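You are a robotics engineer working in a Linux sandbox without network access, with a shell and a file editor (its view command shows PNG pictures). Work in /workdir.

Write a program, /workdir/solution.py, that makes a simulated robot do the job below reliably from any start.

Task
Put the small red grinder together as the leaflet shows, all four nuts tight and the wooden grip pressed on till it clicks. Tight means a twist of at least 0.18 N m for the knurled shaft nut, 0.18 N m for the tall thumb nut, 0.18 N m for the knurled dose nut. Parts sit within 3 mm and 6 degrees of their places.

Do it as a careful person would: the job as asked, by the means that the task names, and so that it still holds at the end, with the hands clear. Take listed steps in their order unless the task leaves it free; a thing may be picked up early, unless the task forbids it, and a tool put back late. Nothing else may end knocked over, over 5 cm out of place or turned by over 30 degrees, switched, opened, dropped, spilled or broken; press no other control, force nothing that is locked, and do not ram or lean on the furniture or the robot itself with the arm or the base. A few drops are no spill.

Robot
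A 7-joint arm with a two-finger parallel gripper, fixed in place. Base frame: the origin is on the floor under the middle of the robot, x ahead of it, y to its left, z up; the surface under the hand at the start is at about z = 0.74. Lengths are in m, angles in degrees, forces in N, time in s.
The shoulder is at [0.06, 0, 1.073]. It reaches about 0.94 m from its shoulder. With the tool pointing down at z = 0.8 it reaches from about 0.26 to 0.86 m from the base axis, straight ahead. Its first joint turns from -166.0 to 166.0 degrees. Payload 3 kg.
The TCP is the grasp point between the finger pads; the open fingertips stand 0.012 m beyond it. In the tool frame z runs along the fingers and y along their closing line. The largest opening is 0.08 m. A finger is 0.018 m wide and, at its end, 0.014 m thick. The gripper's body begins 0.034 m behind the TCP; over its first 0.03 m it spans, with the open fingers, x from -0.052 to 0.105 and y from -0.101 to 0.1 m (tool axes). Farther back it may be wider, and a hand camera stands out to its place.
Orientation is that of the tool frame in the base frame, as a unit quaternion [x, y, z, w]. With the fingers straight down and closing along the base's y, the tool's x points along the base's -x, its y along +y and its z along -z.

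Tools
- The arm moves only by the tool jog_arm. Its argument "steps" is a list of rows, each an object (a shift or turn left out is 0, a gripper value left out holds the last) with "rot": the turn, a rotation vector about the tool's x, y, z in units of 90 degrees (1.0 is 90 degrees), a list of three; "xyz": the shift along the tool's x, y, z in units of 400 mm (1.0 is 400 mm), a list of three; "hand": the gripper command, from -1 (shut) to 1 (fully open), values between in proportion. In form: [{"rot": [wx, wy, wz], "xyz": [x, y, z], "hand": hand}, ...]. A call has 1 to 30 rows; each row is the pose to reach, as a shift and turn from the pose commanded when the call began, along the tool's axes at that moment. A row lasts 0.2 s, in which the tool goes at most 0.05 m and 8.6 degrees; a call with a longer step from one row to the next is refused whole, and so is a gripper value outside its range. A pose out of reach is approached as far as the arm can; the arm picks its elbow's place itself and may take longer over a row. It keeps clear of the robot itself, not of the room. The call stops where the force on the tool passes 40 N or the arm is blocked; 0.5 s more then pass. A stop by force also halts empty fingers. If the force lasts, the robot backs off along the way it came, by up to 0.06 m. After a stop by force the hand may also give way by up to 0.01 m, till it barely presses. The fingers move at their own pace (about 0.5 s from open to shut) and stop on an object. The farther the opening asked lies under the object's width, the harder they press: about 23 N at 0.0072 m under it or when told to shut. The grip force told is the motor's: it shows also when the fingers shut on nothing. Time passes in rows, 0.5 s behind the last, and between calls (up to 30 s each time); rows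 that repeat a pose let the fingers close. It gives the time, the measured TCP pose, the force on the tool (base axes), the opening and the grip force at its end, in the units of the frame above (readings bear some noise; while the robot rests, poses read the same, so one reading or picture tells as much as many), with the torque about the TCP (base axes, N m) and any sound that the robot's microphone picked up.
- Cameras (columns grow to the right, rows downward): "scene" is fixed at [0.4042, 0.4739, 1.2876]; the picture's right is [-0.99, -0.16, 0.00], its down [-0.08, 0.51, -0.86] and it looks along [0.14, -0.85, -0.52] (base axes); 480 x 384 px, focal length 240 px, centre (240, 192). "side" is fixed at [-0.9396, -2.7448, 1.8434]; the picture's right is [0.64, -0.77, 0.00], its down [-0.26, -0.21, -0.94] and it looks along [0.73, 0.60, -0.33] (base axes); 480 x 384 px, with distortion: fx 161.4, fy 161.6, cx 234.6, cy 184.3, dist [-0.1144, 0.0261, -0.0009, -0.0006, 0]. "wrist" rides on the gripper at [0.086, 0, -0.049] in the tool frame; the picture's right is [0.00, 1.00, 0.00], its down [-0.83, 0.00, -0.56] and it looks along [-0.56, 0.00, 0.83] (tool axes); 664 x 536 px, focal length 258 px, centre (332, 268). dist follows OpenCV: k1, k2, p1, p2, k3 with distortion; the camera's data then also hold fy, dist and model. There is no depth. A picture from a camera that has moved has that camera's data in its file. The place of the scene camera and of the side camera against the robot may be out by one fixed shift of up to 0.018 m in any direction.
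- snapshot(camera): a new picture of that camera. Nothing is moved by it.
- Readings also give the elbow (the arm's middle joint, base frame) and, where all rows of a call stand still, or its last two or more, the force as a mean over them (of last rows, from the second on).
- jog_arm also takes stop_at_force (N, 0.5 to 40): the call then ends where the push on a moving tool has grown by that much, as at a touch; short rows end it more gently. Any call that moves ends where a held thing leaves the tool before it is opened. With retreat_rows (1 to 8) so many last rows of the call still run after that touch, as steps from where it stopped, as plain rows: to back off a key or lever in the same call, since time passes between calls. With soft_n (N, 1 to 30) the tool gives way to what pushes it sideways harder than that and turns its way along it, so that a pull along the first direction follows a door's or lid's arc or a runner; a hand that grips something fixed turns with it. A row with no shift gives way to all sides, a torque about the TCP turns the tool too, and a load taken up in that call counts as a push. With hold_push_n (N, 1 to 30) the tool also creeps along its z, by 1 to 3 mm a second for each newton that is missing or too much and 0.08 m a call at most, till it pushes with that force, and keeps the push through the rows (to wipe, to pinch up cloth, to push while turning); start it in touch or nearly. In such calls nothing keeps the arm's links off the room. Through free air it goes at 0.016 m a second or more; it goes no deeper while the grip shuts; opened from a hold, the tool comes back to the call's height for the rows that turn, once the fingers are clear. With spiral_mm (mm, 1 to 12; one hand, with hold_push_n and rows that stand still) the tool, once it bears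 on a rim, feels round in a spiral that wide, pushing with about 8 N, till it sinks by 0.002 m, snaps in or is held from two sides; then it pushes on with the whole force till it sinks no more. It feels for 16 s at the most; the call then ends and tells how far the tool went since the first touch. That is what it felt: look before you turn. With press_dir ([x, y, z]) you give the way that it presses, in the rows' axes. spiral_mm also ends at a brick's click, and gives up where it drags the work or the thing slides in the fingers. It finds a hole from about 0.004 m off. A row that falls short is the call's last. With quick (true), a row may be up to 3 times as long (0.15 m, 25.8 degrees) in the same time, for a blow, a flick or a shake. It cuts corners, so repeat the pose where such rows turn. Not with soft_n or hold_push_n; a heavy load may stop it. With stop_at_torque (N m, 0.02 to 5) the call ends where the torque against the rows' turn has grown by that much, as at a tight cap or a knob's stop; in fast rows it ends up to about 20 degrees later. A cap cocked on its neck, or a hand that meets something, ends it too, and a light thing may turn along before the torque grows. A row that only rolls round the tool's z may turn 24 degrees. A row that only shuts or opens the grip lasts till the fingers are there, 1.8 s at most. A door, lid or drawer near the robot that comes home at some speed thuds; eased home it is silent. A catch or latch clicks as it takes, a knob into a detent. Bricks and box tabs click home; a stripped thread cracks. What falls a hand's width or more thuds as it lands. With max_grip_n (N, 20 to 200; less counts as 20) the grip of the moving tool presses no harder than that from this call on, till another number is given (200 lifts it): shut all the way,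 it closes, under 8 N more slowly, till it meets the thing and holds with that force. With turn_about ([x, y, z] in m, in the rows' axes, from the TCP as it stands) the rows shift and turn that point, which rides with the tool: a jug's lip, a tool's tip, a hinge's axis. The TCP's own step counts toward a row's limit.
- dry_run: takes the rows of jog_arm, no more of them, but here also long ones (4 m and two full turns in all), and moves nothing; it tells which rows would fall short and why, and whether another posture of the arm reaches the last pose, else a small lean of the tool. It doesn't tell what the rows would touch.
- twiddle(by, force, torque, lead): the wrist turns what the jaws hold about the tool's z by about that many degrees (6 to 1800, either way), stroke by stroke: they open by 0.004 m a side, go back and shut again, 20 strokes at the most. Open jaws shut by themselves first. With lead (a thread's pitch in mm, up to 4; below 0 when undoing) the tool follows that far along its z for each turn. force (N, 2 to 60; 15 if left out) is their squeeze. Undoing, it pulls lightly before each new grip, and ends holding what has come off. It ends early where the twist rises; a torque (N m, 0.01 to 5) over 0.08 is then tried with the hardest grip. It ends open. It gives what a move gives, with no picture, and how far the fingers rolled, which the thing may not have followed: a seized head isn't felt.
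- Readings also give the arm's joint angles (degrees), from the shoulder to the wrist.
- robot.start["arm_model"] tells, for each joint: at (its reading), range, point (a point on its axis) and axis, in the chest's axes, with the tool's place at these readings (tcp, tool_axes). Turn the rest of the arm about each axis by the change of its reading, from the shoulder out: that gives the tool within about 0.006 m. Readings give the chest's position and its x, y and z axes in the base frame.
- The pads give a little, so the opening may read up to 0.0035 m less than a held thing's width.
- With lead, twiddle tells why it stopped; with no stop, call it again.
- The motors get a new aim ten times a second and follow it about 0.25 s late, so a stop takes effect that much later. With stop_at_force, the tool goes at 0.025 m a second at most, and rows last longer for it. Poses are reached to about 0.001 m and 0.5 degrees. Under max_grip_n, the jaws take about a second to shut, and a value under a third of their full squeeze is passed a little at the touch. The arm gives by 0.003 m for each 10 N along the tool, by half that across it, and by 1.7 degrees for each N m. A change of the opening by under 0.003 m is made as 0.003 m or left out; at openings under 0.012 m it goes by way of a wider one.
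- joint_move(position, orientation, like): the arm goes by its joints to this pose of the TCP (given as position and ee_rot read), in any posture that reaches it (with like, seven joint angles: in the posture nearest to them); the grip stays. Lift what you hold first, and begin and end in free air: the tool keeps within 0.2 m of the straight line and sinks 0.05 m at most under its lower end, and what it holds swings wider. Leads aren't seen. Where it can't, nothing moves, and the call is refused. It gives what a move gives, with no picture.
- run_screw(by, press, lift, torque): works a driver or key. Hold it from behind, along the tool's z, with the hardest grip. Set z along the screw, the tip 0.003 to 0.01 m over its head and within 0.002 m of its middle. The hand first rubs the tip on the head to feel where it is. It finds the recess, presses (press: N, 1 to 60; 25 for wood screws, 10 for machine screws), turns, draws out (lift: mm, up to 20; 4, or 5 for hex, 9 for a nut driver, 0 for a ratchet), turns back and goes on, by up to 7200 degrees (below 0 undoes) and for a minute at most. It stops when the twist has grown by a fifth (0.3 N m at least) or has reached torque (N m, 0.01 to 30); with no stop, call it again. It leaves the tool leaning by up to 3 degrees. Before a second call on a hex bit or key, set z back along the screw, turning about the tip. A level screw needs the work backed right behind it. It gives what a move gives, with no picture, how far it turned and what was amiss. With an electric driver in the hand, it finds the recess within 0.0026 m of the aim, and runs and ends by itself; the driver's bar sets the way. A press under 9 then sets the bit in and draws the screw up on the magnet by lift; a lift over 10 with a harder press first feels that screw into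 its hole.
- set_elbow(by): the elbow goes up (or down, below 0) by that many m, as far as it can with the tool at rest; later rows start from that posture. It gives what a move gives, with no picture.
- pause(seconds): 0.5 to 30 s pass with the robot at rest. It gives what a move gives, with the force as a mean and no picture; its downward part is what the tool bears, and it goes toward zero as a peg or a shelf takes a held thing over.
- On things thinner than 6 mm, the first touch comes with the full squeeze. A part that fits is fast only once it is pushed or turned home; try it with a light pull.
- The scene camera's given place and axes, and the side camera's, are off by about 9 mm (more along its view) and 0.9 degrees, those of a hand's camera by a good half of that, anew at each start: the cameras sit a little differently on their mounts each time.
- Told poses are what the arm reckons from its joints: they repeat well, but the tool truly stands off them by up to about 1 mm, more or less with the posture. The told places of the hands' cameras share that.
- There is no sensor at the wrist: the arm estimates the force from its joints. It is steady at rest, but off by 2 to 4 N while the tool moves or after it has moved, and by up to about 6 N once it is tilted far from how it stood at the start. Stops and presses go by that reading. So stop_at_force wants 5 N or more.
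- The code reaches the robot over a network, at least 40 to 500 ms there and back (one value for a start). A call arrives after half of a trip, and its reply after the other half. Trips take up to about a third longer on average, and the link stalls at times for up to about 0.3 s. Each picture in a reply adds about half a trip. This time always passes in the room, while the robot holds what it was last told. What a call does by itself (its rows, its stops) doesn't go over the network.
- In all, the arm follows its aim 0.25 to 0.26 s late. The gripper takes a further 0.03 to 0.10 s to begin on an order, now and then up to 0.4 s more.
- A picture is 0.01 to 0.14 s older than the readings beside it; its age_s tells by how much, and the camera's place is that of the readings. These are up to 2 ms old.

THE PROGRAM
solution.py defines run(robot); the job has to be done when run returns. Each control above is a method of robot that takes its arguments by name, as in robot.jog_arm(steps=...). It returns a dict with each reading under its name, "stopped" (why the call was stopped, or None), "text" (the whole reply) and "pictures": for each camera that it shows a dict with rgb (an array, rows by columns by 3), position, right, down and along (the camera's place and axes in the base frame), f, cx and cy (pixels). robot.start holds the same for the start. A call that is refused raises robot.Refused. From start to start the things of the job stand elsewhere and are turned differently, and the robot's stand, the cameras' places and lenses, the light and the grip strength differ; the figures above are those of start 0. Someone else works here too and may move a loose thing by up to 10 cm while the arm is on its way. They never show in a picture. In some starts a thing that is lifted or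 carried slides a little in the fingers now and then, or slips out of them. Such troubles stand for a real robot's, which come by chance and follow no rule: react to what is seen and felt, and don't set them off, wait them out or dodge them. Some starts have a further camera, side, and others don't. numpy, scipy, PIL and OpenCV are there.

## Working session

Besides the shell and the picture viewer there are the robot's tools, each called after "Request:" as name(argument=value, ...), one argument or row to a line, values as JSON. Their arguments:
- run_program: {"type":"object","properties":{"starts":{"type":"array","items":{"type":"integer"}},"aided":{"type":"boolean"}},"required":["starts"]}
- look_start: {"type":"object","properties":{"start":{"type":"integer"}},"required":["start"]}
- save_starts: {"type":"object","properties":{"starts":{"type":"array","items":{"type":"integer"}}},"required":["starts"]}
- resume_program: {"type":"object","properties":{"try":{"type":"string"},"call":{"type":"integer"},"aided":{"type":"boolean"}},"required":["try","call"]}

Start 0 reads:
time: 0.0
position: [0.3709, -0.3277, 1.1646]
ee_rot: [0.0, 1.0, 0.001, 0.0]
force: [0.0, 0.0, 0.0]
ft_torque: [0.0, 0.0, 0.0]
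opening: 0.0799
grasp_force: 0.1
joint angles: [1.1, -26.7, -40.1, 125.0, -17.2, 76.7, -31.7]
elbow: [-0.0251, -0.0551, 1.3839]
chest position: [0.0001, 0.0001, 1.073]
chest axes: [[1.0, 0.0002, 0.0], [-0.0002, 1.0, 0.0], [0.0, 0.0, 1.0]]
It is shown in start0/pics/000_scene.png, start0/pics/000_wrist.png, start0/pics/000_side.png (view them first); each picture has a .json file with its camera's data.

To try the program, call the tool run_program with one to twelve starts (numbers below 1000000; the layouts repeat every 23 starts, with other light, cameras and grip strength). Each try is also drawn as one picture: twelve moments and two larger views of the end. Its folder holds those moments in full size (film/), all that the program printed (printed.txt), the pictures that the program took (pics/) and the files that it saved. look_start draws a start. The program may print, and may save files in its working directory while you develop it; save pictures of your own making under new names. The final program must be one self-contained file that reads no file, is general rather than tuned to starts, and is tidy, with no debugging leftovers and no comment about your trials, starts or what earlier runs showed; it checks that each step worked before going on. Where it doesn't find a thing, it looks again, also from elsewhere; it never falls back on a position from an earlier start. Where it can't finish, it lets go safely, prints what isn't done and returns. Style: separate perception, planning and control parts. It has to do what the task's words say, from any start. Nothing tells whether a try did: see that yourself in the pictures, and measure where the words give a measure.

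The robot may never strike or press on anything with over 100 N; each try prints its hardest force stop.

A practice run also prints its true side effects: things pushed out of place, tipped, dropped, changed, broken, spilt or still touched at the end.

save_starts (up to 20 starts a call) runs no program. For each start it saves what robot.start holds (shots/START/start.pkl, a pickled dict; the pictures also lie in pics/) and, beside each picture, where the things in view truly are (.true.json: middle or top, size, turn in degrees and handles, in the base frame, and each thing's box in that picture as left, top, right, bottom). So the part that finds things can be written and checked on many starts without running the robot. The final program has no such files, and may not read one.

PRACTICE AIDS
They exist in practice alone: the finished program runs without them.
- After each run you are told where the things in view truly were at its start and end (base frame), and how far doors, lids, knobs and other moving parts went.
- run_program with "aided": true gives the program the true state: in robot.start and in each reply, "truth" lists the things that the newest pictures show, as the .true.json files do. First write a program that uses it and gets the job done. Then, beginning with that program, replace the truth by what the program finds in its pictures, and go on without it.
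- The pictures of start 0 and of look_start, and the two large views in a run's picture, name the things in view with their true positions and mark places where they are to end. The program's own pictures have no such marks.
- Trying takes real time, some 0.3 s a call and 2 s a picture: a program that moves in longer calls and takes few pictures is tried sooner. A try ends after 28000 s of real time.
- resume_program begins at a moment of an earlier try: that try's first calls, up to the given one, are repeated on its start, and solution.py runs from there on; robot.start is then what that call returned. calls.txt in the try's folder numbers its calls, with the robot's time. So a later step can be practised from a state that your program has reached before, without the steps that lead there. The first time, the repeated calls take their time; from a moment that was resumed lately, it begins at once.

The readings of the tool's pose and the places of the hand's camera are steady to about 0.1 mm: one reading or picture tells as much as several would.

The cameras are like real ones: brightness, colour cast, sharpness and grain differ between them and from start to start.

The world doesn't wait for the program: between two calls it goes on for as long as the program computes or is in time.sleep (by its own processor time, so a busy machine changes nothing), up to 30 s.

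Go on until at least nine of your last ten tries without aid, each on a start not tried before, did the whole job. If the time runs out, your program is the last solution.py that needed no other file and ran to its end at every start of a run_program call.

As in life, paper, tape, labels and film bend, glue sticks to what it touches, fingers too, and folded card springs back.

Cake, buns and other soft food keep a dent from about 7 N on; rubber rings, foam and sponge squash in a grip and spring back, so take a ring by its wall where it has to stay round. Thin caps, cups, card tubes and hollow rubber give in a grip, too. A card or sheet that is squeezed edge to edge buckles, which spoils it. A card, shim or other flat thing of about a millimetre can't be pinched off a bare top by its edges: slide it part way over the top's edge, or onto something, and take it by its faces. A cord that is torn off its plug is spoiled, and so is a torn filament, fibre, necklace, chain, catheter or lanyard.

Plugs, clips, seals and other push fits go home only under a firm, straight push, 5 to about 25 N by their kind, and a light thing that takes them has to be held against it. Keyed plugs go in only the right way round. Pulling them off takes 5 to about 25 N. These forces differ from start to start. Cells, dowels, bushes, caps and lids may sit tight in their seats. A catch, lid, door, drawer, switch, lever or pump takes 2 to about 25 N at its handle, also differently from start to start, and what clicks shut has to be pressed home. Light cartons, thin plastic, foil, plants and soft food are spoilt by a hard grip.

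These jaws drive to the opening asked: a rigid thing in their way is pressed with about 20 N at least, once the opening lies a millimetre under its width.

```bash
cd /workdir; ls -laR . | head -50; for f in start0/pics/*.json; do echo $f; cat $f; echo; done; nproc; free -g; python3 -c "import sys, numpy, scipy, cv2, PIL; print(sys.version, numpy.__version__, scipy.__version__, cv2.__version__, PIL.__version__)"
```

```text
.:
total 16
drwxr-xr-x  4 agent agent 4096 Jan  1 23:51 .
drwxr-xr-x 22 root  root  4096 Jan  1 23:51 ..
drwxr-xr-x  2 agent agent 4096 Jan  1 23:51 pics
drwxr-xr-x  3 agent agent 4096 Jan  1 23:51 start0

./pics:
total 8
drwxr-xr-x 2 agent agent 4096 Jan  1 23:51 .
drwxr-xr-x 4 agent agent 4096 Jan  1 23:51 ..

./start0:
total 12
drwxr-xr-x 3 agent agent 4096 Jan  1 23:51 .
drwxr-xr-x 4 agent agent 4096 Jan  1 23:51 ..
drwxr-xr-x 2 agent agent 4096 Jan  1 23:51 pics

./start0/pics:
total 1232
drwxr-xr-x 2 agent agent   4096 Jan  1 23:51 .
drwxr-xr-x 3 agent agent   4096 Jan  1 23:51 ..
-rw-r--r-- 1 agent agent    198 Jan  1  1970 000_scene.json
-rw-r--r-- 1 agent agent 319636 Jan  1  1970 000_scene.png
-rw-r--r-- 1 agent agent    277 Jan  1  1970 000_side.json
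-rw-r--r-- 1 agent agent 301199 Jan  1  1970 000_side.png
-rw-r--r-- 1 agent agent    195 Jan  1  1970 000_wrist.json
-rw-r--r-- 1 agent agent 613297 Jan  1  1970 000_wrist.png
start0/pics/000_scene.json
{"position": [0.4042, 0.4739, 1.2876], "right": [-0.987, -0.1608, 0.0], "down": [-0.0831, 0.5098, -0.8563], "along": [0.1377, -0.8451, -0.5165], "f": 240.4, "cx": 240.0, "cy": 192.0, "age_s": 0.039}
start0/pics/000_side.json
{"position": [-0.9396, -2.7448, 1.8434], "right": [0.6358, -0.7719, 0.0], "down": [-0.2551, -0.2101, -0.9438], "along": [0.7285, 0.6, -0.3305], "f": 161.4, "cx": 234.6, "cy": 184.3, "fy": 161.6, "dist": [-0.1144, 0.0261, -0.0009, -0.0006, 0], "model": "radial", "age_s": 0.024}
start0/pics/000_wrist.json
{"position": [0.284, -0.3273, 1.2129], "right": [0.0002, 1.0, 0.0006], "down": [0.8272, -0.0005, 0.5619], "along": [0.5619, 0.0004, -0.8272], "f": 257.6, "cx": 332.0, "cy": 268.0, "age_s": 0.024}
2
               total        used        free      shared  buff/cache   available
Mem:               3           0           3           0           0           3
Swap:              0           0           0
3.13.15 (main, Aug  5 2026, 12:25:43) [GCC 15.3.0] 2.3.5 1.16.1 4.12.0 12.3.0
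```

View /workdir/start0/pics/000_scene.png

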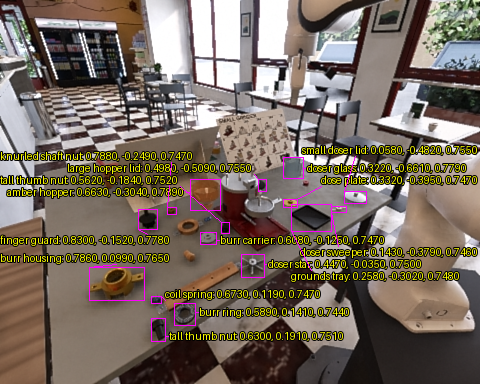

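View /workdir/start0/pics/000_wrist.png

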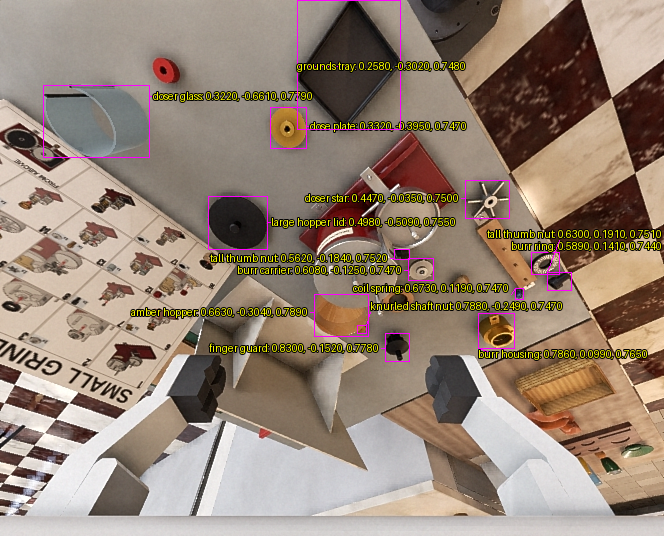

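View /workdir/start0/pics/000_side.png

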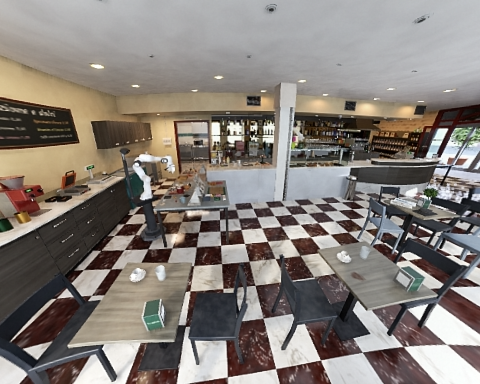

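Request:
save_starts(
  starts=[0,1,2,3,4,5,6,7,8,9,10,11],
)

```text
shots/0: start.pkl, pics/000_scene.true.json, pics/000_wrist.true.json, pics/000_side.true.json
shots/1: start.pkl, pics/000_scene.true.json, pics/000_wrist.true.json
shots/2: start.pkl, pics/000_scene.true.json, pics/000_wrist.true.json, pics/000_side.true.json
shots/3: start.pkl, pics/000_scene.true.json, pics/000_wrist.true.json, pics/000_side.true.json
shots/4: start.pkl, pics/000_scene.true.json, pics/000_wrist.true.json, pics/000_side.true.json
shots/5: start.pkl, pics/000_scene.true.json, pics/000_wrist.true.json, pics/000_side.true.json
shots/6: start.pkl, pics/000_scene.true.json, pics/000_wrist.true.json
shots/7: start.pkl, pics/000_scene.true.json, pics/000_wrist.true.json, pics/000_side.true.json
shots/8: start.pkl, pics/000_scene.true.json, pics/000_wrist.true.json, pics/000_side.true.json
shots/9: start.pkl, pics/000_scene.true.json, pics/000_wrist.true.json, pics/000_side.true.json
shots/10: start.pkl, pics/000_scene.true.json, pics/000_wrist.true.json, pics/000_side.true.json
shots/11: start.pkl, pics/000_scene.true.json, pics/000_wrist.true.json, pics/000_side.true.json
```

```bash
cd /workdir; ls shots/0 shots/0/pics; cat shots/0/pics/000_scene.true.json; echo; python3 -c "
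import pickle
s=pickle.load(open('shots/0/start.pkl','rb'))
for k,v in s.items():
    if k=='pictures':
        for c,p in v.items(): print(c,{a:(b.shape if a=='rgb' else b) for a,b in p.items()})
    else: print(k,':',v)
"
```

```text
shots/0:
pics
start.pkl

shots/0/pics:
000_scene.json
000_scene.png
000_scene.true.json
000_side.json
000_side.png
000_side.true.json
000_wrist.json
000_wrist.png
000_wrist.true.json
{"time_s": 0.0, "things": [{"name": "burr carrier", "centre": [0.608, -0.125, 0.747], "size": [0.052, 0.054, 0.015], "yaw": 149.0, "tilt": 0, "foot_top_z": [0.74, 0.755], "box": [200, 232, 216, 244]}, {"name": "burr ring", "centre": [0.589, 0.141, 0.744], "size": [0.05, 0.05, 0.009], "yaw": 45.0, "tilt": 0, "foot_top_z": [0.74, 0.749], "box": [174, 303, 195, 325]}, {"name": "coil spring", "centre": [0.673, 0.119, 0.747], "size": [0.014, 0.014, 0.022], "yaw": -70.0, "tilt": 90, "foot_top_z": [0.737, 0.756], "box": [151, 296, 161, 303]}, {"name": "burr housing", "centre": [0.786, 0.099, 0.765], "size": [0.128, 0.072, 0.05], "yaw": -153.0, "tilt": 0, "foot_top_z": [0.74, 0.79], "box": [89, 267, 144, 300]}, {"name": "amber hopper", "centre": [0.663, -0.304, 0.789], "size": [0.11, 0.11, 0.098], "yaw": -133.0, "tilt": 0, "foot_top_z": [0.74, 0.838], "box": [190, 179, 220, 210]}, {"name": "finger guard", "centre": [0.83, -0.152, 0.778], "size": [0.06, 0.06, 0.075], "yaw": -142.0, "tilt": 0, "foot_top_z": [0.74, 0.815], "box": [138, 209, 157, 229]}, {"name": "large hopper lid", "centre": [0.498, -0.509, 0.755], "size": [0.112, 0.112, 0.03], "yaw": 138.0, "tilt": 0, "foot_top_z": [0.74, 0.77], "box": [258, 179, 266, 191]}, {"name": "doser star", "centre": [0.447, -0.035, 0.75], "size": [0.074, 0.066, 0.02], "yaw": 35.0, "tilt": 0, "foot_top_z": [0.74, 0.76], "box": [241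, 254, 264, 277]}, {"name": "dose plate", "centre": [0.332, -0.395, 0.747], "size": [0.058, 0.058, 0.014], "yaw": -131.0, "tilt": 0, "foot_top_z": [0.74, 0.754], "box": [283, 199, 297, 207]}, {"name": "doser sweeper", "centre": [0.143, -0.379, 0.746], "size": [0.068, 0.022, 0.012], "yaw": -155.0, "tilt": 0, "foot_top_z": [0.74, 0.752], "box": [331, 206, 346, 212]}, {"name": "doser glass", "centre": [0.322, -0.661, 0.779], "size": [0.086, 0.082, 0.078], "yaw": 105.0, "tilt": 0, "foot_top_z": [0.74, 0.818], "box": [283, 157, 303, 178]}, {"name": "small doser lid", "centre": [0.058, -0.482, 0.755], "size": [0.088, 0.088, 0.03], "yaw": -107.0, "tilt": 0, "foot_top_z": [0.74, 0.77], "box": [344, 191, 366, 203]}, {"name": "grounds tray", "centre": [0.258, -0.302, 0.748], "size": [0.1, 0.116, 0.016], "yaw": -132.0, "tilt": 0, "foot_top_z": [0.74, 0.756], "box": [291, 204, 331, 231]}, {"name": "knurled shaft nut", "centre": [0.788, -0.249, 0.747], "size": [0.03, 0.03, 0.014], "yaw": 52.0, "tilt": 0, "foot_top_z": [0.74, 0.754], "box": [167, 207, 176, 214]}, {"name": "tall thumb nut", "centre": [0.562, -0.184, 0.752], "size": [0.026, 0.026, 0.038], "yaw": 13.0, "tilt": 90, "foot_top_z": [0.735, 0.769], "box": [221, 222, 229, 233]}, {"name": "tall thumb nut", "centre": [0.63, 0.191, 0.751], "size": [0.026, 0.026, 0.038], "yaw": -114.0, "tilt": 79, "foot_top_z": [0.731, 0.771], "box": [151, 318, 165, 341]}]}
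stopped : None
text : time: 0.0
position: [0.3709, -0.3277, 1.1646]
ee_rot: [0.0, 1.0, 0.001, 0.0]
force: [0.0, 0.0, 0.0]
ft_torque: [0.0, 0.0, 0.0]
opening: 0.0799
grasp_force: 0.1
joint angles: [1.1, -26.7, -40.1, 125.0, -17.2, 76.7, -31.7]
elbow: [-0.0251, -0.0551, 1.3839]
chest position: [0.0001, 0.0001, 1.073]
chest axes: [[1.0, 0.0002, 0.0], [-0.0002, 1.0, 0.0], [0.0, 0.0, 1.0]]
time : 0.0
position : [0.3709, -0.3277, 1.1646]
ee_rot : [0.0, 1.0, 0.001, 0.0]
force : [0.0, 0.0, 0.0]
ft_torque : [0.0, 0.0, 0.0]
opening : 0.0799
grasp_force : 0.1
joint angles : [1.1, -26.7, -40.1, 125.0, -17.2, 76.7, -31.7]
elbow : [-0.0251, -0.0551, 1.3839]
chest position : [0.0001, 0.0001, 1.073]
chest axes : [[1.0, 0.0002, 0.0], [-0.0002, 1.0, 0.0], [0.0, 0.0, 1.0]]
scene {'position': array([0.4042, 0.4739, 1.2876]), 'right': array([-0.987 , -0.1608,  0.    ]), 'down': array([-0.0831,  0.5098, -0.8563]), 'along': array([ 0.1377, -0.8451, -0.5165]), 'f': 240.4, 'cx': 240.0, 'cy': 192.0, 'age_s': 0.039, 'rgb': (384, 480, 3)}
wrist {'position': array([ 0.284 , -0.3273,  1.2129]), 'right': array([2.e-04, 1.e+00, 6.e-04]), 'down': array([ 8.272e-01, -5.000e-04,  5.619e-01]), 'along': array([ 5.619e-01,  4.000e-04, -8.272e-01]), 'f': 257.6, 'cx': 332.0, 'cy': 268.0, 'age_s': 0.024, 'rgb': (536, 664, 3)}
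side {'position': array([-0.9396, -2.7448,  1.8434]), 'right': array([ 0.6358, -0.7719,  0.    ]), 'down': array([-0.2551, -0.2101, -0.9438]), 'along': array([ 0.7285,  0.6   , -0.3305]), 'f': 161.4, 'cx': 234.6, 'cy': 184.3, 'fy': 161.6, 'dist': array([-0.1144,  0.0261, -0.0009, -0.0006,  0.    ]), 'model': 'radial', 'age_s': 0.024, 'rgb': (384, 480, 3)}
arm_model : {'at': [1.11, -26.7, -40.07, 125.02, -17.24, 76.66, -31.73], 'range': [[-164.0, 164.0], [-99.0, 99.0], [-164.0, 164.0], [6.0, 174.0], [-164.0, 164.0], [-33.0, 179.0], [-209.0, 119.0]], 'point': [[0.06, 0.0, 0.0], [0.06, 0.0, 0.0], [-0.082, -0.0028, 0.2823], [-0.0246, -0.0548, 0.3107], [0.2959, -0.2815, 0.2986], [0.2959, -0.2815, 0.2986], [0.3708, -0.3277, 0.1916]], 'axis': [[0.0, 0.0, 1.0], [-0.0194, 0.9998, 0.0], [-0.4493, -0.0087, 0.8933], [0.5601, 0.7763, 0.2893], [0.8278, -0.5112, -0.231], [0.5256, 0.8507, 0.0009], [0.0002, 0.0009, -1.0]], 'slides': [False, False, False, False, False, False, False], 'tcp': [0.3708, -0.3276, 0.0916], 'tool_axes': [[-1.0, -0.0003, -0.0002], [-0.0003, 1.0, 0.0009], [0.0002, 0.0009, -1.0]]}
```

Request:
look_start(
  start=1,
)

```text
time: 0.0
position: [0.1502, 0.4338, 1.1712]
ee_rot: [0.0, 1.0, 0.001, 0.0]
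force: [0.0, 0.0, 0.0]
ft_torque: [0.0, 0.0, 0.0]
opening: 0.08
grasp_force: 0.1
joint angles: [76.1, -21.3, 1.9, 126.3, 0.7, 74.9, 77.6]
elbow: [0.048, -0.036, 1.3971]
chest position: [-0.0001, -0.0001, 1.073]
chest axes: [[1.0, 0.0004, 0.0], [-0.0004, 1.0, 0.0], [0.0, 0.0, 1.0]]
pictures: runs/002_start1/pics/000_scene.png, runs/002_start1/pics/000_wrist.png
```

View /workdir/runs/002_start1/pics/000_scene.png

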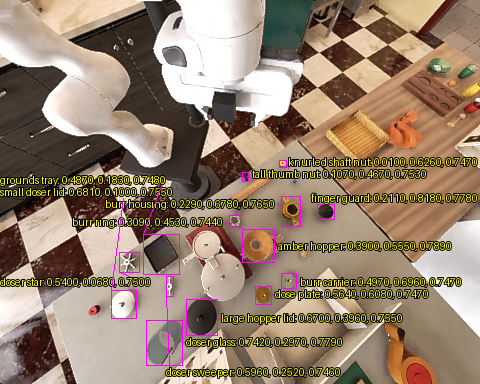

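View /workdir/runs/002_start1/pics/000_wrist.png

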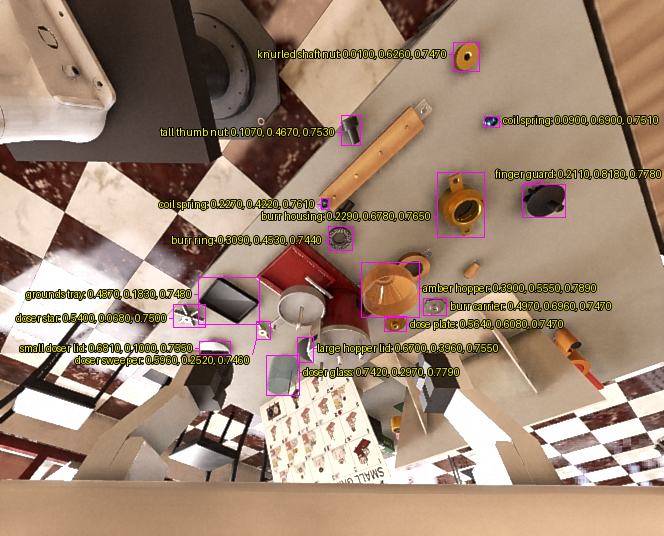

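```bash
cd /workdir; python3 -c "
import json,glob
for s in range(12):
    seen={}
    for f in glob.glob(f'shots/{s}/pics/*.true.json'):
        d=json.load(open(f))
        for t in d['things']:
            seen[(t['name'],tuple(t['centre']))]=t
        ex={k:v for k,v in d.items() if k not in('things','time_s')}
        if ex: print(ex)
    import pickle
    st=pickle.load(open(f'shots/{s}/start.pkl','rb'))
    print('---',s,st['position'],st['pictures']['scene']['position'],st['pictures']['scene']['along'], st['pictures']['wrist']['f'])
    if s<4:
      for k in sorted(seen): print('  ',{a:b for a,b in seen[k].items() if a!='box'})
    else: print(len(seen))
"
```

```text
--- 0 [0.3709, -0.3277, 1.1646] [0.4042 0.4739 1.2876] [ 0.1377 -0.8451 -0.5165] 257.6
   {'name': 'amber hopper', 'centre': [0.663, -0.304, 0.789], 'size': [0.11, 0.11, 0.098], 'yaw': -133.0, 'tilt': 0, 'foot_top_z': [0.74, 0.838]}
   {'name': 'burr carrier', 'centre': [0.608, -0.125, 0.747], 'size': [0.052, 0.054, 0.015], 'yaw': 149.0, 'tilt': 0, 'foot_top_z': [0.74, 0.755]}
   {'name': 'burr housing', 'centre': [0.786, 0.099, 0.765], 'size': [0.128, 0.072, 0.05], 'yaw': -153.0, 'tilt': 0, 'foot_top_z': [0.74, 0.79]}
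   {'name': 'burr ring', 'centre': [0.589, 0.141, 0.744], 'size': [0.05, 0.05, 0.009], 'yaw': 45.0, 'tilt': 0, 'foot_top_z': [0.74, 0.749]}
   {'name': 'coil spring', 'centre': [0.673, 0.119, 0.747], 'size': [0.014, 0.014, 0.022], 'yaw': -70.0, 'tilt': 90, 'foot_top_z': [0.737, 0.756]}
   {'name': 'dose plate', 'centre': [0.332, -0.395, 0.747], 'size': [0.058, 0.058, 0.014], 'yaw': -131.0, 'tilt': 0, 'foot_top_z': [0.74, 0.754]}
   {'name': 'doser glass', 'centre': [0.322, -0.661, 0.779], 'size': [0.086, 0.082, 0.078], 'yaw': 105.0, 'tilt': 0, 'foot_top_z': [0.74, 0.818]}
   {'name': 'doser star', 'centre': [0.447, -0.035, 0.75], 'size': [0.074, 0.066, 0.02], 'yaw': 35.0, 'tilt': 0, 'foot_top_z': [0.74, 0.76]}
   {'name': 'doser sweeper', 'centre': [0.143, -0.379, 0.746], 'size': [0.068, 0.022, 0.012], 'yaw': -155.0, 'tilt': 0, 'foot_top_z': [0.74, 0.752]}
   {'name': 'finger guard', 'centre': [0.83, -0.152, 0.778], 'size': [0.06, 0.06, 0.075], 'yaw': -142.0, 'tilt': 0, 'foot_top_z': [0.74, 0.815]}
   {'name': 'grounds tray', 'centre': [0.258, -0.302, 0.748], 'size': [0.1, 0.116, 0.016], 'yaw': -132.0, 'tilt': 0, 'foot_top_z': [0.74, 0.756]}
   {'name': 'knurled shaft nut', 'centre': [0.788, -0.249, 0.747], 'size': [0.03, 0.03, 0.014], 'yaw': 52.0, 'tilt': 0, 'foot_top_z': [0.74, 0.754]}
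   {'name': 'large hopper lid', 'centre': [0.498, -0.509, 0.755], 'size': [0.112, 0.112, 0.03], 'yaw': 138.0, 'tilt': 0, 'foot_top_z': [0.74, 0.77]}
   {'name': 'small doser lid', 'centre': [0.058, -0.482, 0.755], 'size': [0.088, 0.088, 0.03], 'yaw': -107.0, 'tilt': 0, 'foot_top_z': [0.74, 0.77]}
   {'name': 'tall thumb nut', 'centre': [0.562, -0.184, 0.752], 'size': [0.026, 0.026, 0.038], 'yaw': 13.0, 'tilt': 90, 'foot_top_z': [0.735, 0.769]}
   {'name': 'tall thumb nut', 'centre': [0.63, 0.191, 0.751], 'size': [0.026, 0.026, 0.038], 'yaw': -114.0, 'tilt': 79, 'foot_top_z': [0.731, 0.771]}
--- 1 [0.1502, 0.4338, 1.1712] [0.3914 0.4985 1.4339] [-0.2791 -0.0477 -0.9591] 257.6
   {'name': 'amber hopper', 'centre': [0.39, 0.555, 0.789], 'size': [0.11, 0.11, 0.098], 'yaw': 46.0, 'tilt': 0, 'foot_top_z': [0.74, 0.838]}
   {'name': 'burr carrier', 'centre': [0.497, 0.696, 0.747], 'size': [0.052, 0.054, 0.015], 'yaw': -40.0, 'tilt': 0, 'foot_top_z': [0.74, 0.755]}
   {'name': 'burr housing', 'centre': [0.229, 0.678, 0.765], 'size': [0.128, 0.072, 0.05], 'yaw': -153.0, 'tilt': 0, 'foot_top_z': [0.74, 0.79]}
   {'name': 'burr ring', 'centre': [0.309, 0.453, 0.744], 'size': [0.05, 0.05, 0.009], 'yaw': 27.0, 'tilt': 0, 'foot_top_z': [0.74, 0.749]}
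   {'name': 'coil spring', 'centre': [0.09, 0.69, 0.751], 'size': [0.014, 0.014, 0.022], 'yaw': 19.0, 'tilt': 0, 'foot_top_z': [0.74, 0.762]}
   {'name': 'coil spring', 'centre': [0.227, 0.422, 0.761], 'size': [0.014, 0.014, 0.022], 'yaw': -146.0, 'tilt': 0, 'foot_top_z': [0.75, 0.772]}
   {'name': 'dose plate', 'centre': [0.564, 0.608, 0.747], 'size': [0.058, 0.058, 0.014], 'yaw': 1.0, 'tilt': 0, 'foot_top_z': [0.74, 0.754]}
   {'name': 'doser glass', 'centre': [0.742, 0.297, 0.779], 'size': [0.086, 0.082, 0.078], 'yaw': -37.0, 'tilt': 0, 'foot_top_z': [0.74, 0.818]}
   {'name': 'doser star', 'centre': [0.54, 0.068, 0.75], 'size': [0.074, 0.066, 0.02], 'yaw': 124.0, 'tilt': 0, 'foot_top_z': [0.74, 0.76]}
   {'name': 'doser sweeper', 'centre': [0.596, 0.252, 0.746], 'size': [0.068, 0.022, 0.012], 'yaw': -161.0, 'tilt': 0, 'foot_top_z': [0.74, 0.752]}
   {'name': 'finger guard', 'centre': [0.211, 0.818, 0.778], 'size': [0.06, 0.06, 0.075], 'yaw': 54.0, 'tilt': 0, 'foot_top_z': [0.74, 0.815]}
   {'name': 'grounds tray', 'centre': [0.487, 0.183, 0.748], 'size': [0.1, 0.116, 0.016], 'yaw': 137.0, 'tilt': 0, 'foot_top_z': [0.74, 0.756]}
   {'name': 'knurled shaft nut', 'centre': [0.01, 0.626, 0.747], 'size': [0.03, 0.03, 0.014], 'yaw': -139.0, 'tilt': 0, 'foot_top_z': [0.74, 0.754]}
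   {'name': 'large hopper lid', 'centre': [0.67, 0.396, 0.755], 'size': [0.112, 0.112, 0.03], 'yaw': -46.0, 'tilt': 0, 'foot_top_z': [0.74, 0.77]}
   {'name': 'small doser lid', 'centre': [0.681, 0.1, 0.755], 'size': [0.088, 0.088, 0.03], 'yaw': -134.0, 'tilt': 0, 'foot_top_z': [0.74, 0.77]}
   {'name': 'tall thumb nut', 'centre': [0.107, 0.467, 0.753], 'size': [0.026, 0.026, 0.038], 'yaw': 23.0, 'tilt': 90, 'foot_top_z': [0.74, 0.766]}
--- 2 [0.1071, 0.4316, 1.1679] [0.3938 0.4918 1.4345] [-0.2017 -0.266  -0.9427] 257.6
   {'name': 'amber hopper', 'centre': [0.333, 0.612, 0.789], 'size': [0.11, 0.11, 0.098], 'yaw': -111.0, 'tilt': 0, 'foot_top_z': [0.74, 0.838]}
   {'name': 'burr carrier', 'centre': [0.465, 0.543, 0.747], 'size': [0.052, 0.054, 0.015], 'yaw': -65.0, 'tilt': 0, 'foot_top_z': [0.74, 0.755]}
   {'name': 'burr housing', 'centre': [0.067, 0.78, 0.765], 'size': [0.128, 0.072, 0.05], 'yaw': 52.0, 'tilt': 0, 'foot_top_z': [0.74, 0.79]}
   {'name': 'burr ring', 'centre': [0.179, 0.741, 0.744], 'size': [0.05, 0.05, 0.009], 'yaw': 167.0, 'tilt': 0, 'foot_top_z': [0.74, 0.749]}
   {'name': 'coil spring', 'centre': [0.04, 0.564, 0.751], 'size': [0.014, 0.014, 0.022], 'yaw': 145.0, 'tilt': 0, 'foot_top_z': [0.74, 0.762]}
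   {'name': 'coil spring', 'centre': [0.11, 0.554, 0.751], 'size': [0.014, 0.014, 0.022], 'yaw': -53.0, 'tilt': 0, 'foot_top_z': [0.74, 0.762]}
   {'name': 'dose plate', 'centre': [0.503, 0.221, 0.747], 'size': [0.058, 0.058, 0.014], 'yaw': 162.0, 'tilt': 0, 'foot_top_z': [0.74, 0.754]}
   {'name': 'doser glass', 'centre': [0.638, 0.258, 0.779], 'size': [0.086, 0.082, 0.078], 'yaw': -113.0, 'tilt': 0, 'foot_top_z': [0.74, 0.818]}
   {'name': 'doser star', 'centre': [0.413, 0.323, 0.75], 'size': [0.074, 0.066, 0.02], 'yaw': -8.0, 'tilt': 0, 'foot_top_z': [0.74, 0.76]}
   {'name': 'doser sweeper', 'centre': [0.562, 0.177, 0.746], 'size': [0.068, 0.022, 0.012], 'yaw': 44.0, 'tilt': 0, 'foot_top_z': [0.74, 0.752]}
   {'name': 'finger guard', 'centre': [0.211, 0.531, 0.778], 'size': [0.06, 0.06, 0.075], 'yaw': 122.0, 'tilt': 0, 'foot_top_z': [0.74, 0.815]}
   {'name': 'grounds tray', 'centre': [0.345, 0.152, 0.748], 'size': [0.1, 0.116, 0.016], 'yaw': -127.0, 'tilt': 0, 'foot_top_z': [0.74, 0.756]}
   {'name': 'knurled shaft nut', 'centre': [0.16, 0.586, 0.747], 'size': [0.03, 0.03, 0.014], 'yaw': 160.0, 'tilt': 0, 'foot_top_z': [0.74, 0.754]}
   {'name': 'large hopper lid', 'centre': [0.551, 0.385, 0.755], 'size': [0.112, 0.112, 0.03], 'yaw': 54.0, 'tilt': 0, 'foot_top_z': [0.74, 0.77]}
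   {'name': 'small doser lid', 'centre': [0.629, 0.051, 0.755], 'size': [0.088, 0.088, 0.03], 'yaw': 68.0, 'tilt': 0, 'foot_top_z': [0.74, 0.77]}
   {'name': 'tall thumb nut', 'centre': [0.283, 0.707, 0.753], 'size': [0.026, 0.026, 0.038], 'yaw': -1.0, 'tilt': 90, 'foot_top_z': [0.74, 0.766]}
--- 3 [0.5485, -0.0195, 1.1878] [0.2326 0.4868 1.4387] [ 0.4086 -0.4305 -0.8048] 257.6
   {'name': 'amber hopper', 'centre': [0.531, 0.312, 0.789], 'size': [0.11, 0.11, 0.098], 'yaw': 179.0, 'tilt': 0, 'foot_top_z': [0.74, 0.838]}
   {'name': 'burr carrier', 'centre': [0.624, 0.549, 0.747], 'size': [0.052, 0.054, 0.015], 'yaw': -81.0, 'tilt': 0, 'foot_top_z': [0.74, 0.755]}
   {'name': 'burr housing', 'centre': [0.555, 0.423, 0.765], 'size': [0.128, 0.072, 0.05], 'yaw': -178.0, 'tilt': 0, 'foot_top_z': [0.74, 0.79]}
   {'name': 'burr ring', 'centre': [0.695, 0.317, 0.744], 'size': [0.05, 0.05, 0.009], 'yaw': 70.0, 'tilt': 0, 'foot_top_z': [0.74, 0.749]}
   {'name': 'coil spring', 'centre': [0.707, 0.609, 0.751], 'size': [0.014, 0.014, 0.022], 'yaw': 88.0, 'tilt': 0, 'foot_top_z': [0.74, 0.762]}
   {'name': 'dose plate', 'centre': [0.528, -0.126, 0.747], 'size': [0.058, 0.058, 0.014], 'yaw': 129.0, 'tilt': 0, 'foot_top_z': [0.74, 0.754]}
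   {'name': 'doser glass', 'centre': [0.668, -0.271, 0.779], 'size': [0.086, 0.082, 0.078], 'yaw': -115.0, 'tilt': 0, 'foot_top_z': [0.74, 0.818]}
   {'name': 'doser star', 'centre': [0.772, 0.168, 0.75], 'size': [0.074, 0.066, 0.02], 'yaw': 106.0, 'tilt': 0, 'foot_top_z': [0.74, 0.76]}
   {'name': 'doser sweeper', 'centre': [0.525, -0.275, 0.746], 'size': [0.068, 0.022, 0.012], 'yaw': 86.0, 'tilt': 0, 'foot_top_z': [0.74, 0.752]}
   {'name': 'finger guard', 'centre': [0.76, 0.477, 0.778], 'size': [0.06, 0.06, 0.075], 'yaw': -52.0, 'tilt': 0, 'foot_top_z': [0.74, 0.815]}
   {'name': 'grounds tray', 'centre': [0.475, 0.014, 0.748], 'size': [0.1, 0.116, 0.016], 'yaw': 115.0, 'tilt': 0, 'foot_top_z': [0.74, 0.756]}
   {'name': 'knurled shaft nut', 'centre': [0.45, 0.626, 0.747], 'size': [0.03, 0.03, 0.014], 'yaw': 10.0, 'tilt': 0, 'foot_top_z': [0.74, 0.754]}
   {'name': 'large hopper lid', 'centre': [0.676, -0.038, 0.755], 'size': [0.112, 0.112, 0.03], 'yaw': -61.0, 'tilt': 0, 'foot_top_z': [0.74, 0.77]}
   {'name': 'small doser lid', 'centre': [0.418, -0.292, 0.755], 'size': [0.088, 0.088, 0.03], 'yaw': -139.0, 'tilt': 0, 'foot_top_z': [0.74, 0.77]}
   {'name': 'tall thumb nut', 'centre': [0.44, 0.584, 0.751], 'size': [0.026, 0.026, 0.038], 'yaw': -81.0, 'tilt': 79, 'foot_top_z': [0.731, 0.771]}
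   {'name': 'tall thumb nut', 'centre': [0.705, 0.391, 0.753], 'size': [0.026, 0.026, 0.038], 'yaw': 107.0, 'tilt': 90, 'foot_top_z': [0.74, 0.766]}
--- 4 [0.4024, 0.0814, 1.1005] [0.2192 0.6345 1.4364] [-0.0264 -0.5027 -0.8641] 257.6
16
--- 5 [0.5101, 0.0077, 1.1944] [0.3923 0.6337 1.438 ] [-0.2518 -0.5282 -0.8109] 257.6
16
--- 6 [0.4443, 0.2263, 1.1553] [ 0.2382 -0.4837  1.4447] [ 0.5898  0.527  -0.6119] 257.6
16
--- 7 [0.2465, 0.453, 1.2005] [0.3964 0.6369 1.4354] [-0.1169 -0.4264 -0.8969] 257.6
16
--- 8 [0.1808, 0.3797, 1.1216] [0.3984 0.4942 1.4333] [-0.0494 -0.1886 -0.9808] 257.6
16
--- 9 [0.3982, 0.0996, 1.1208] [0.0675 0.4967 1.4384] [ 0.5684 -0.105  -0.816 ] 257.6
16
--- 10 [0.3714, 0.0712, 1.1425] [0.3959 0.637  1.436 ] [-0.1328 -0.4234 -0.8962] 257.6
16
--- 11 [0.3897, 0.284, 1.1431] [0.3919 0.638  1.4363] [-0.2633 -0.3901 -0.8824] 257.6
16
```

```bash
cd /workdir; mkdir -p v; python3 -c "
from PIL import Image
im=Image.open('shots/0/pics/000_wrist.png'); im.resize((1328,1072),Image.LANCZOS).save('v/a.png')
im=Image.open('shots/0/pics/000_scene.png').crop((60,90,420,360)); im.resize((1440,1080),Image.LANCZOS).save('v/b.png')
"
```

```text
(no output)
```

View /workdir/v/a.png

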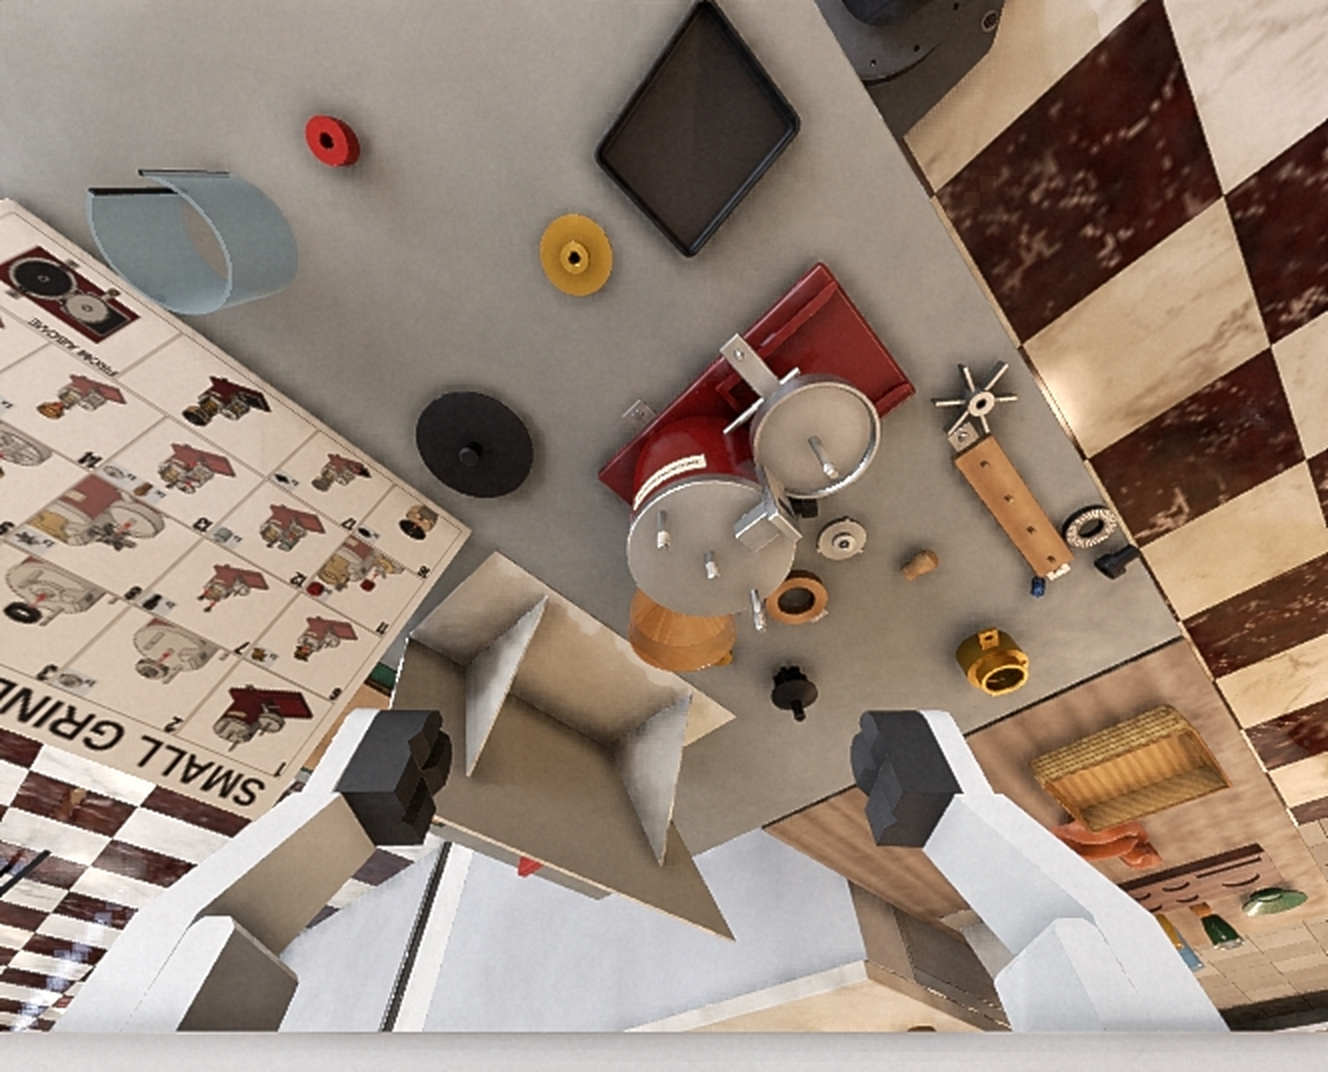

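View /workdir/v/b.png

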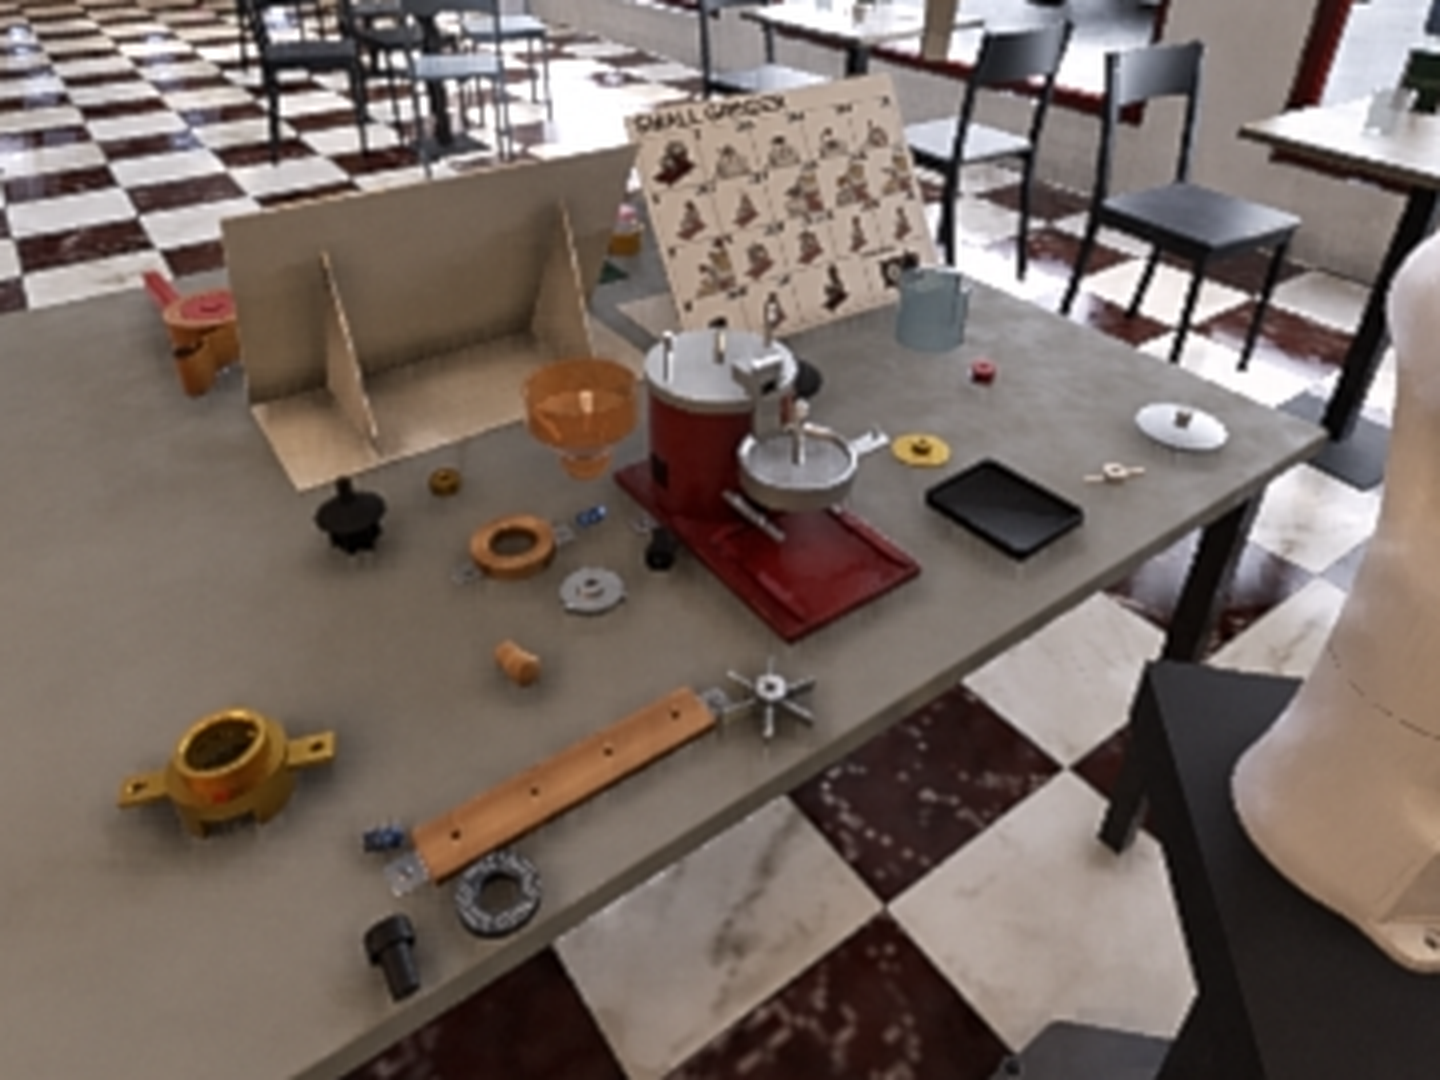

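```bash
cd /workdir; python3 -c "
import pickle,numpy as np
s=pickle.load(open('shots/0/start.pkl','rb'))
def ray(p,u,v):
    d=p['along']+p['right']*(u-p['cx'])/p['f']+p['down']*(v-p['cy'])/p['f']; return p['position'],d/np.linalg.norm(d)
def hit(p,u,v,z):
    o,d=ray(p,u,v); return o+d*(z-o[2])/d[2]
def tri(a,b):
    A=np.zeros((3,3));B=np.zeros(3)
    for o,d in (a,b):
        M=np.eye(3)-np.outer(d,d);A+=M;B+=M@o
    return np.linalg.solve(A,B)
w=s['pictures']['wrist'];c=s['pictures']['scene']
print(hit(w,236,264,.74),hit(w,3,100,.74))
print(tri(ray(w,125,410),ray(c,60+625/4,90+120/4)))
print(hit(c,60+945/4,90+300/4,.74))
print('studs',tri(ray(w,356,286),ray(c,60+720/4,90+332/4)))
print('doser',tri(ray(w,415,236),ray(c,60+800/4,90+402/4)))
"

```

```text
[ 0.59448661 -0.53784052  0.74      ] [ 0.29277616 -0.83267562  0.74      ]
[ 0.70662711 -0.66160358  0.9919853 ]
[ 0.2948823  -0.75070521  0.74      ]
studs [ 0.52905632 -0.29017637  0.90059728]
doser [ 0.45041368 -0.20876095  0.88362547]
```

```bash
cd /workdir; cat > solution.py <<'EOF'
import numpy as np, pickle
from scipy.spatial.transform import Rotation as Rot
CAM_P=np.array([0.086,0,-0.049])
a=np.radians(34.2)
CAM_R=np.array([[0,1,0],[-np.cos(a),0,-np.sin(a)],[-np.sin(a),0,np.cos(a)]]).T
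def look(cam,target,up=(0,0,1)):
    z=np.array(target,float)-cam; z/=np.linalg.norm(z)
    x=np.cross(z,up); x/=np.linalg.norm(x); y=np.cross(z,x)
    R=np.c_[x,y,z]@CAM_R.T
    return cam-R@CAM_P,R
def run(robot):
    print([m for m in dir(robot) if not m.startswith('_')])
    print({k:v for k,v in robot.start.items() if k not in('pictures','arm_model')})
    bl=np.array([0.594,-0.538,0.74]); br=np.array([0.293,-0.833,0.74]); tl=np.array([0.707,-0.66,0.99])
    u=(br-bl); v=tl-bl; n=np.cross(u,v); n/=np.linalg.norm(n)
    print(n)
    for (s,t,d) in [(0.5,0.55,0.28),(0.2,0.75,0.17),(0.5,0.75,0.17),(0.8,0.75,0.17),(0.8,0.4,0.17),(0.5,0.4,0.17),(0.2,0.4,0.17)]:
        tg=bl+s*u+t*v
        cam=tg+n*d
        p,R=look(cam,tg,(0,0,-1))
        print(p,R)
        try:
            r=robot.joint_move(position=p.tolist(),orientation=Rot.from_matrix(R).as_quat().tolist())
            print(r['text'])
            r=robot.snapshot(camera='wrist')
            print(r['text'])
        except robot.Refused as e:
            print('refused',e)
EOF
python3 -c "
import solution as s, numpy as np
bl=np.array([0.594,-0.538,0.74]); br=np.array([0.293,-0.833,0.74]); tl=np.array([0.707,-0.66,0.99])
u=(br-bl); v=tl-bl; n=np.cross(u,v); n/=np.linalg.norm(n);print(n)
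for (a,t,d) in [(0.5,0.55,0.28),(0.2,0.4,0.17)]:
    tg=bl+a*u+t*v
    for up in (1,-1):
        print(s.look(tg+n*d,tg,(0,0,up)))
"
```

```text
[-0.58286996  0.59472494  0.55368299]
(array([ 0.37735164, -0.62169218,  0.94703161]), array([[-0.00708482, -0.71418912,  0.69991693],
       [ 0.00722892, -0.69995279, -0.71415253],
       [ 0.99994877,  0.        ,  0.01012186]]))
(array([ 0.41113597, -0.65616365,  1.01962354]), array([[-0.64815821,  0.71418912,  0.26424391],
       [ 0.66134109,  0.69995279, -0.26961836],
       [-0.37751676,  0.        , -0.92600275]]))
(array([ 0.51481733, -0.58031192,  0.84862649]), array([[-0.00708482, -0.71418912,  0.69991693],
       [ 0.00722892, -0.69995279, -0.71415253],
       [ 0.99994877,  0.        ,  0.01012186]]))
(array([ 0.54860166, -0.61478339,  0.92121842]), array([[-0.64815821,  0.71418912,  0.26424391],
       [ 0.66134109,  0.69995279, -0.26961836],
       [-0.37751676,  0.        , -0.92600275]]))
```

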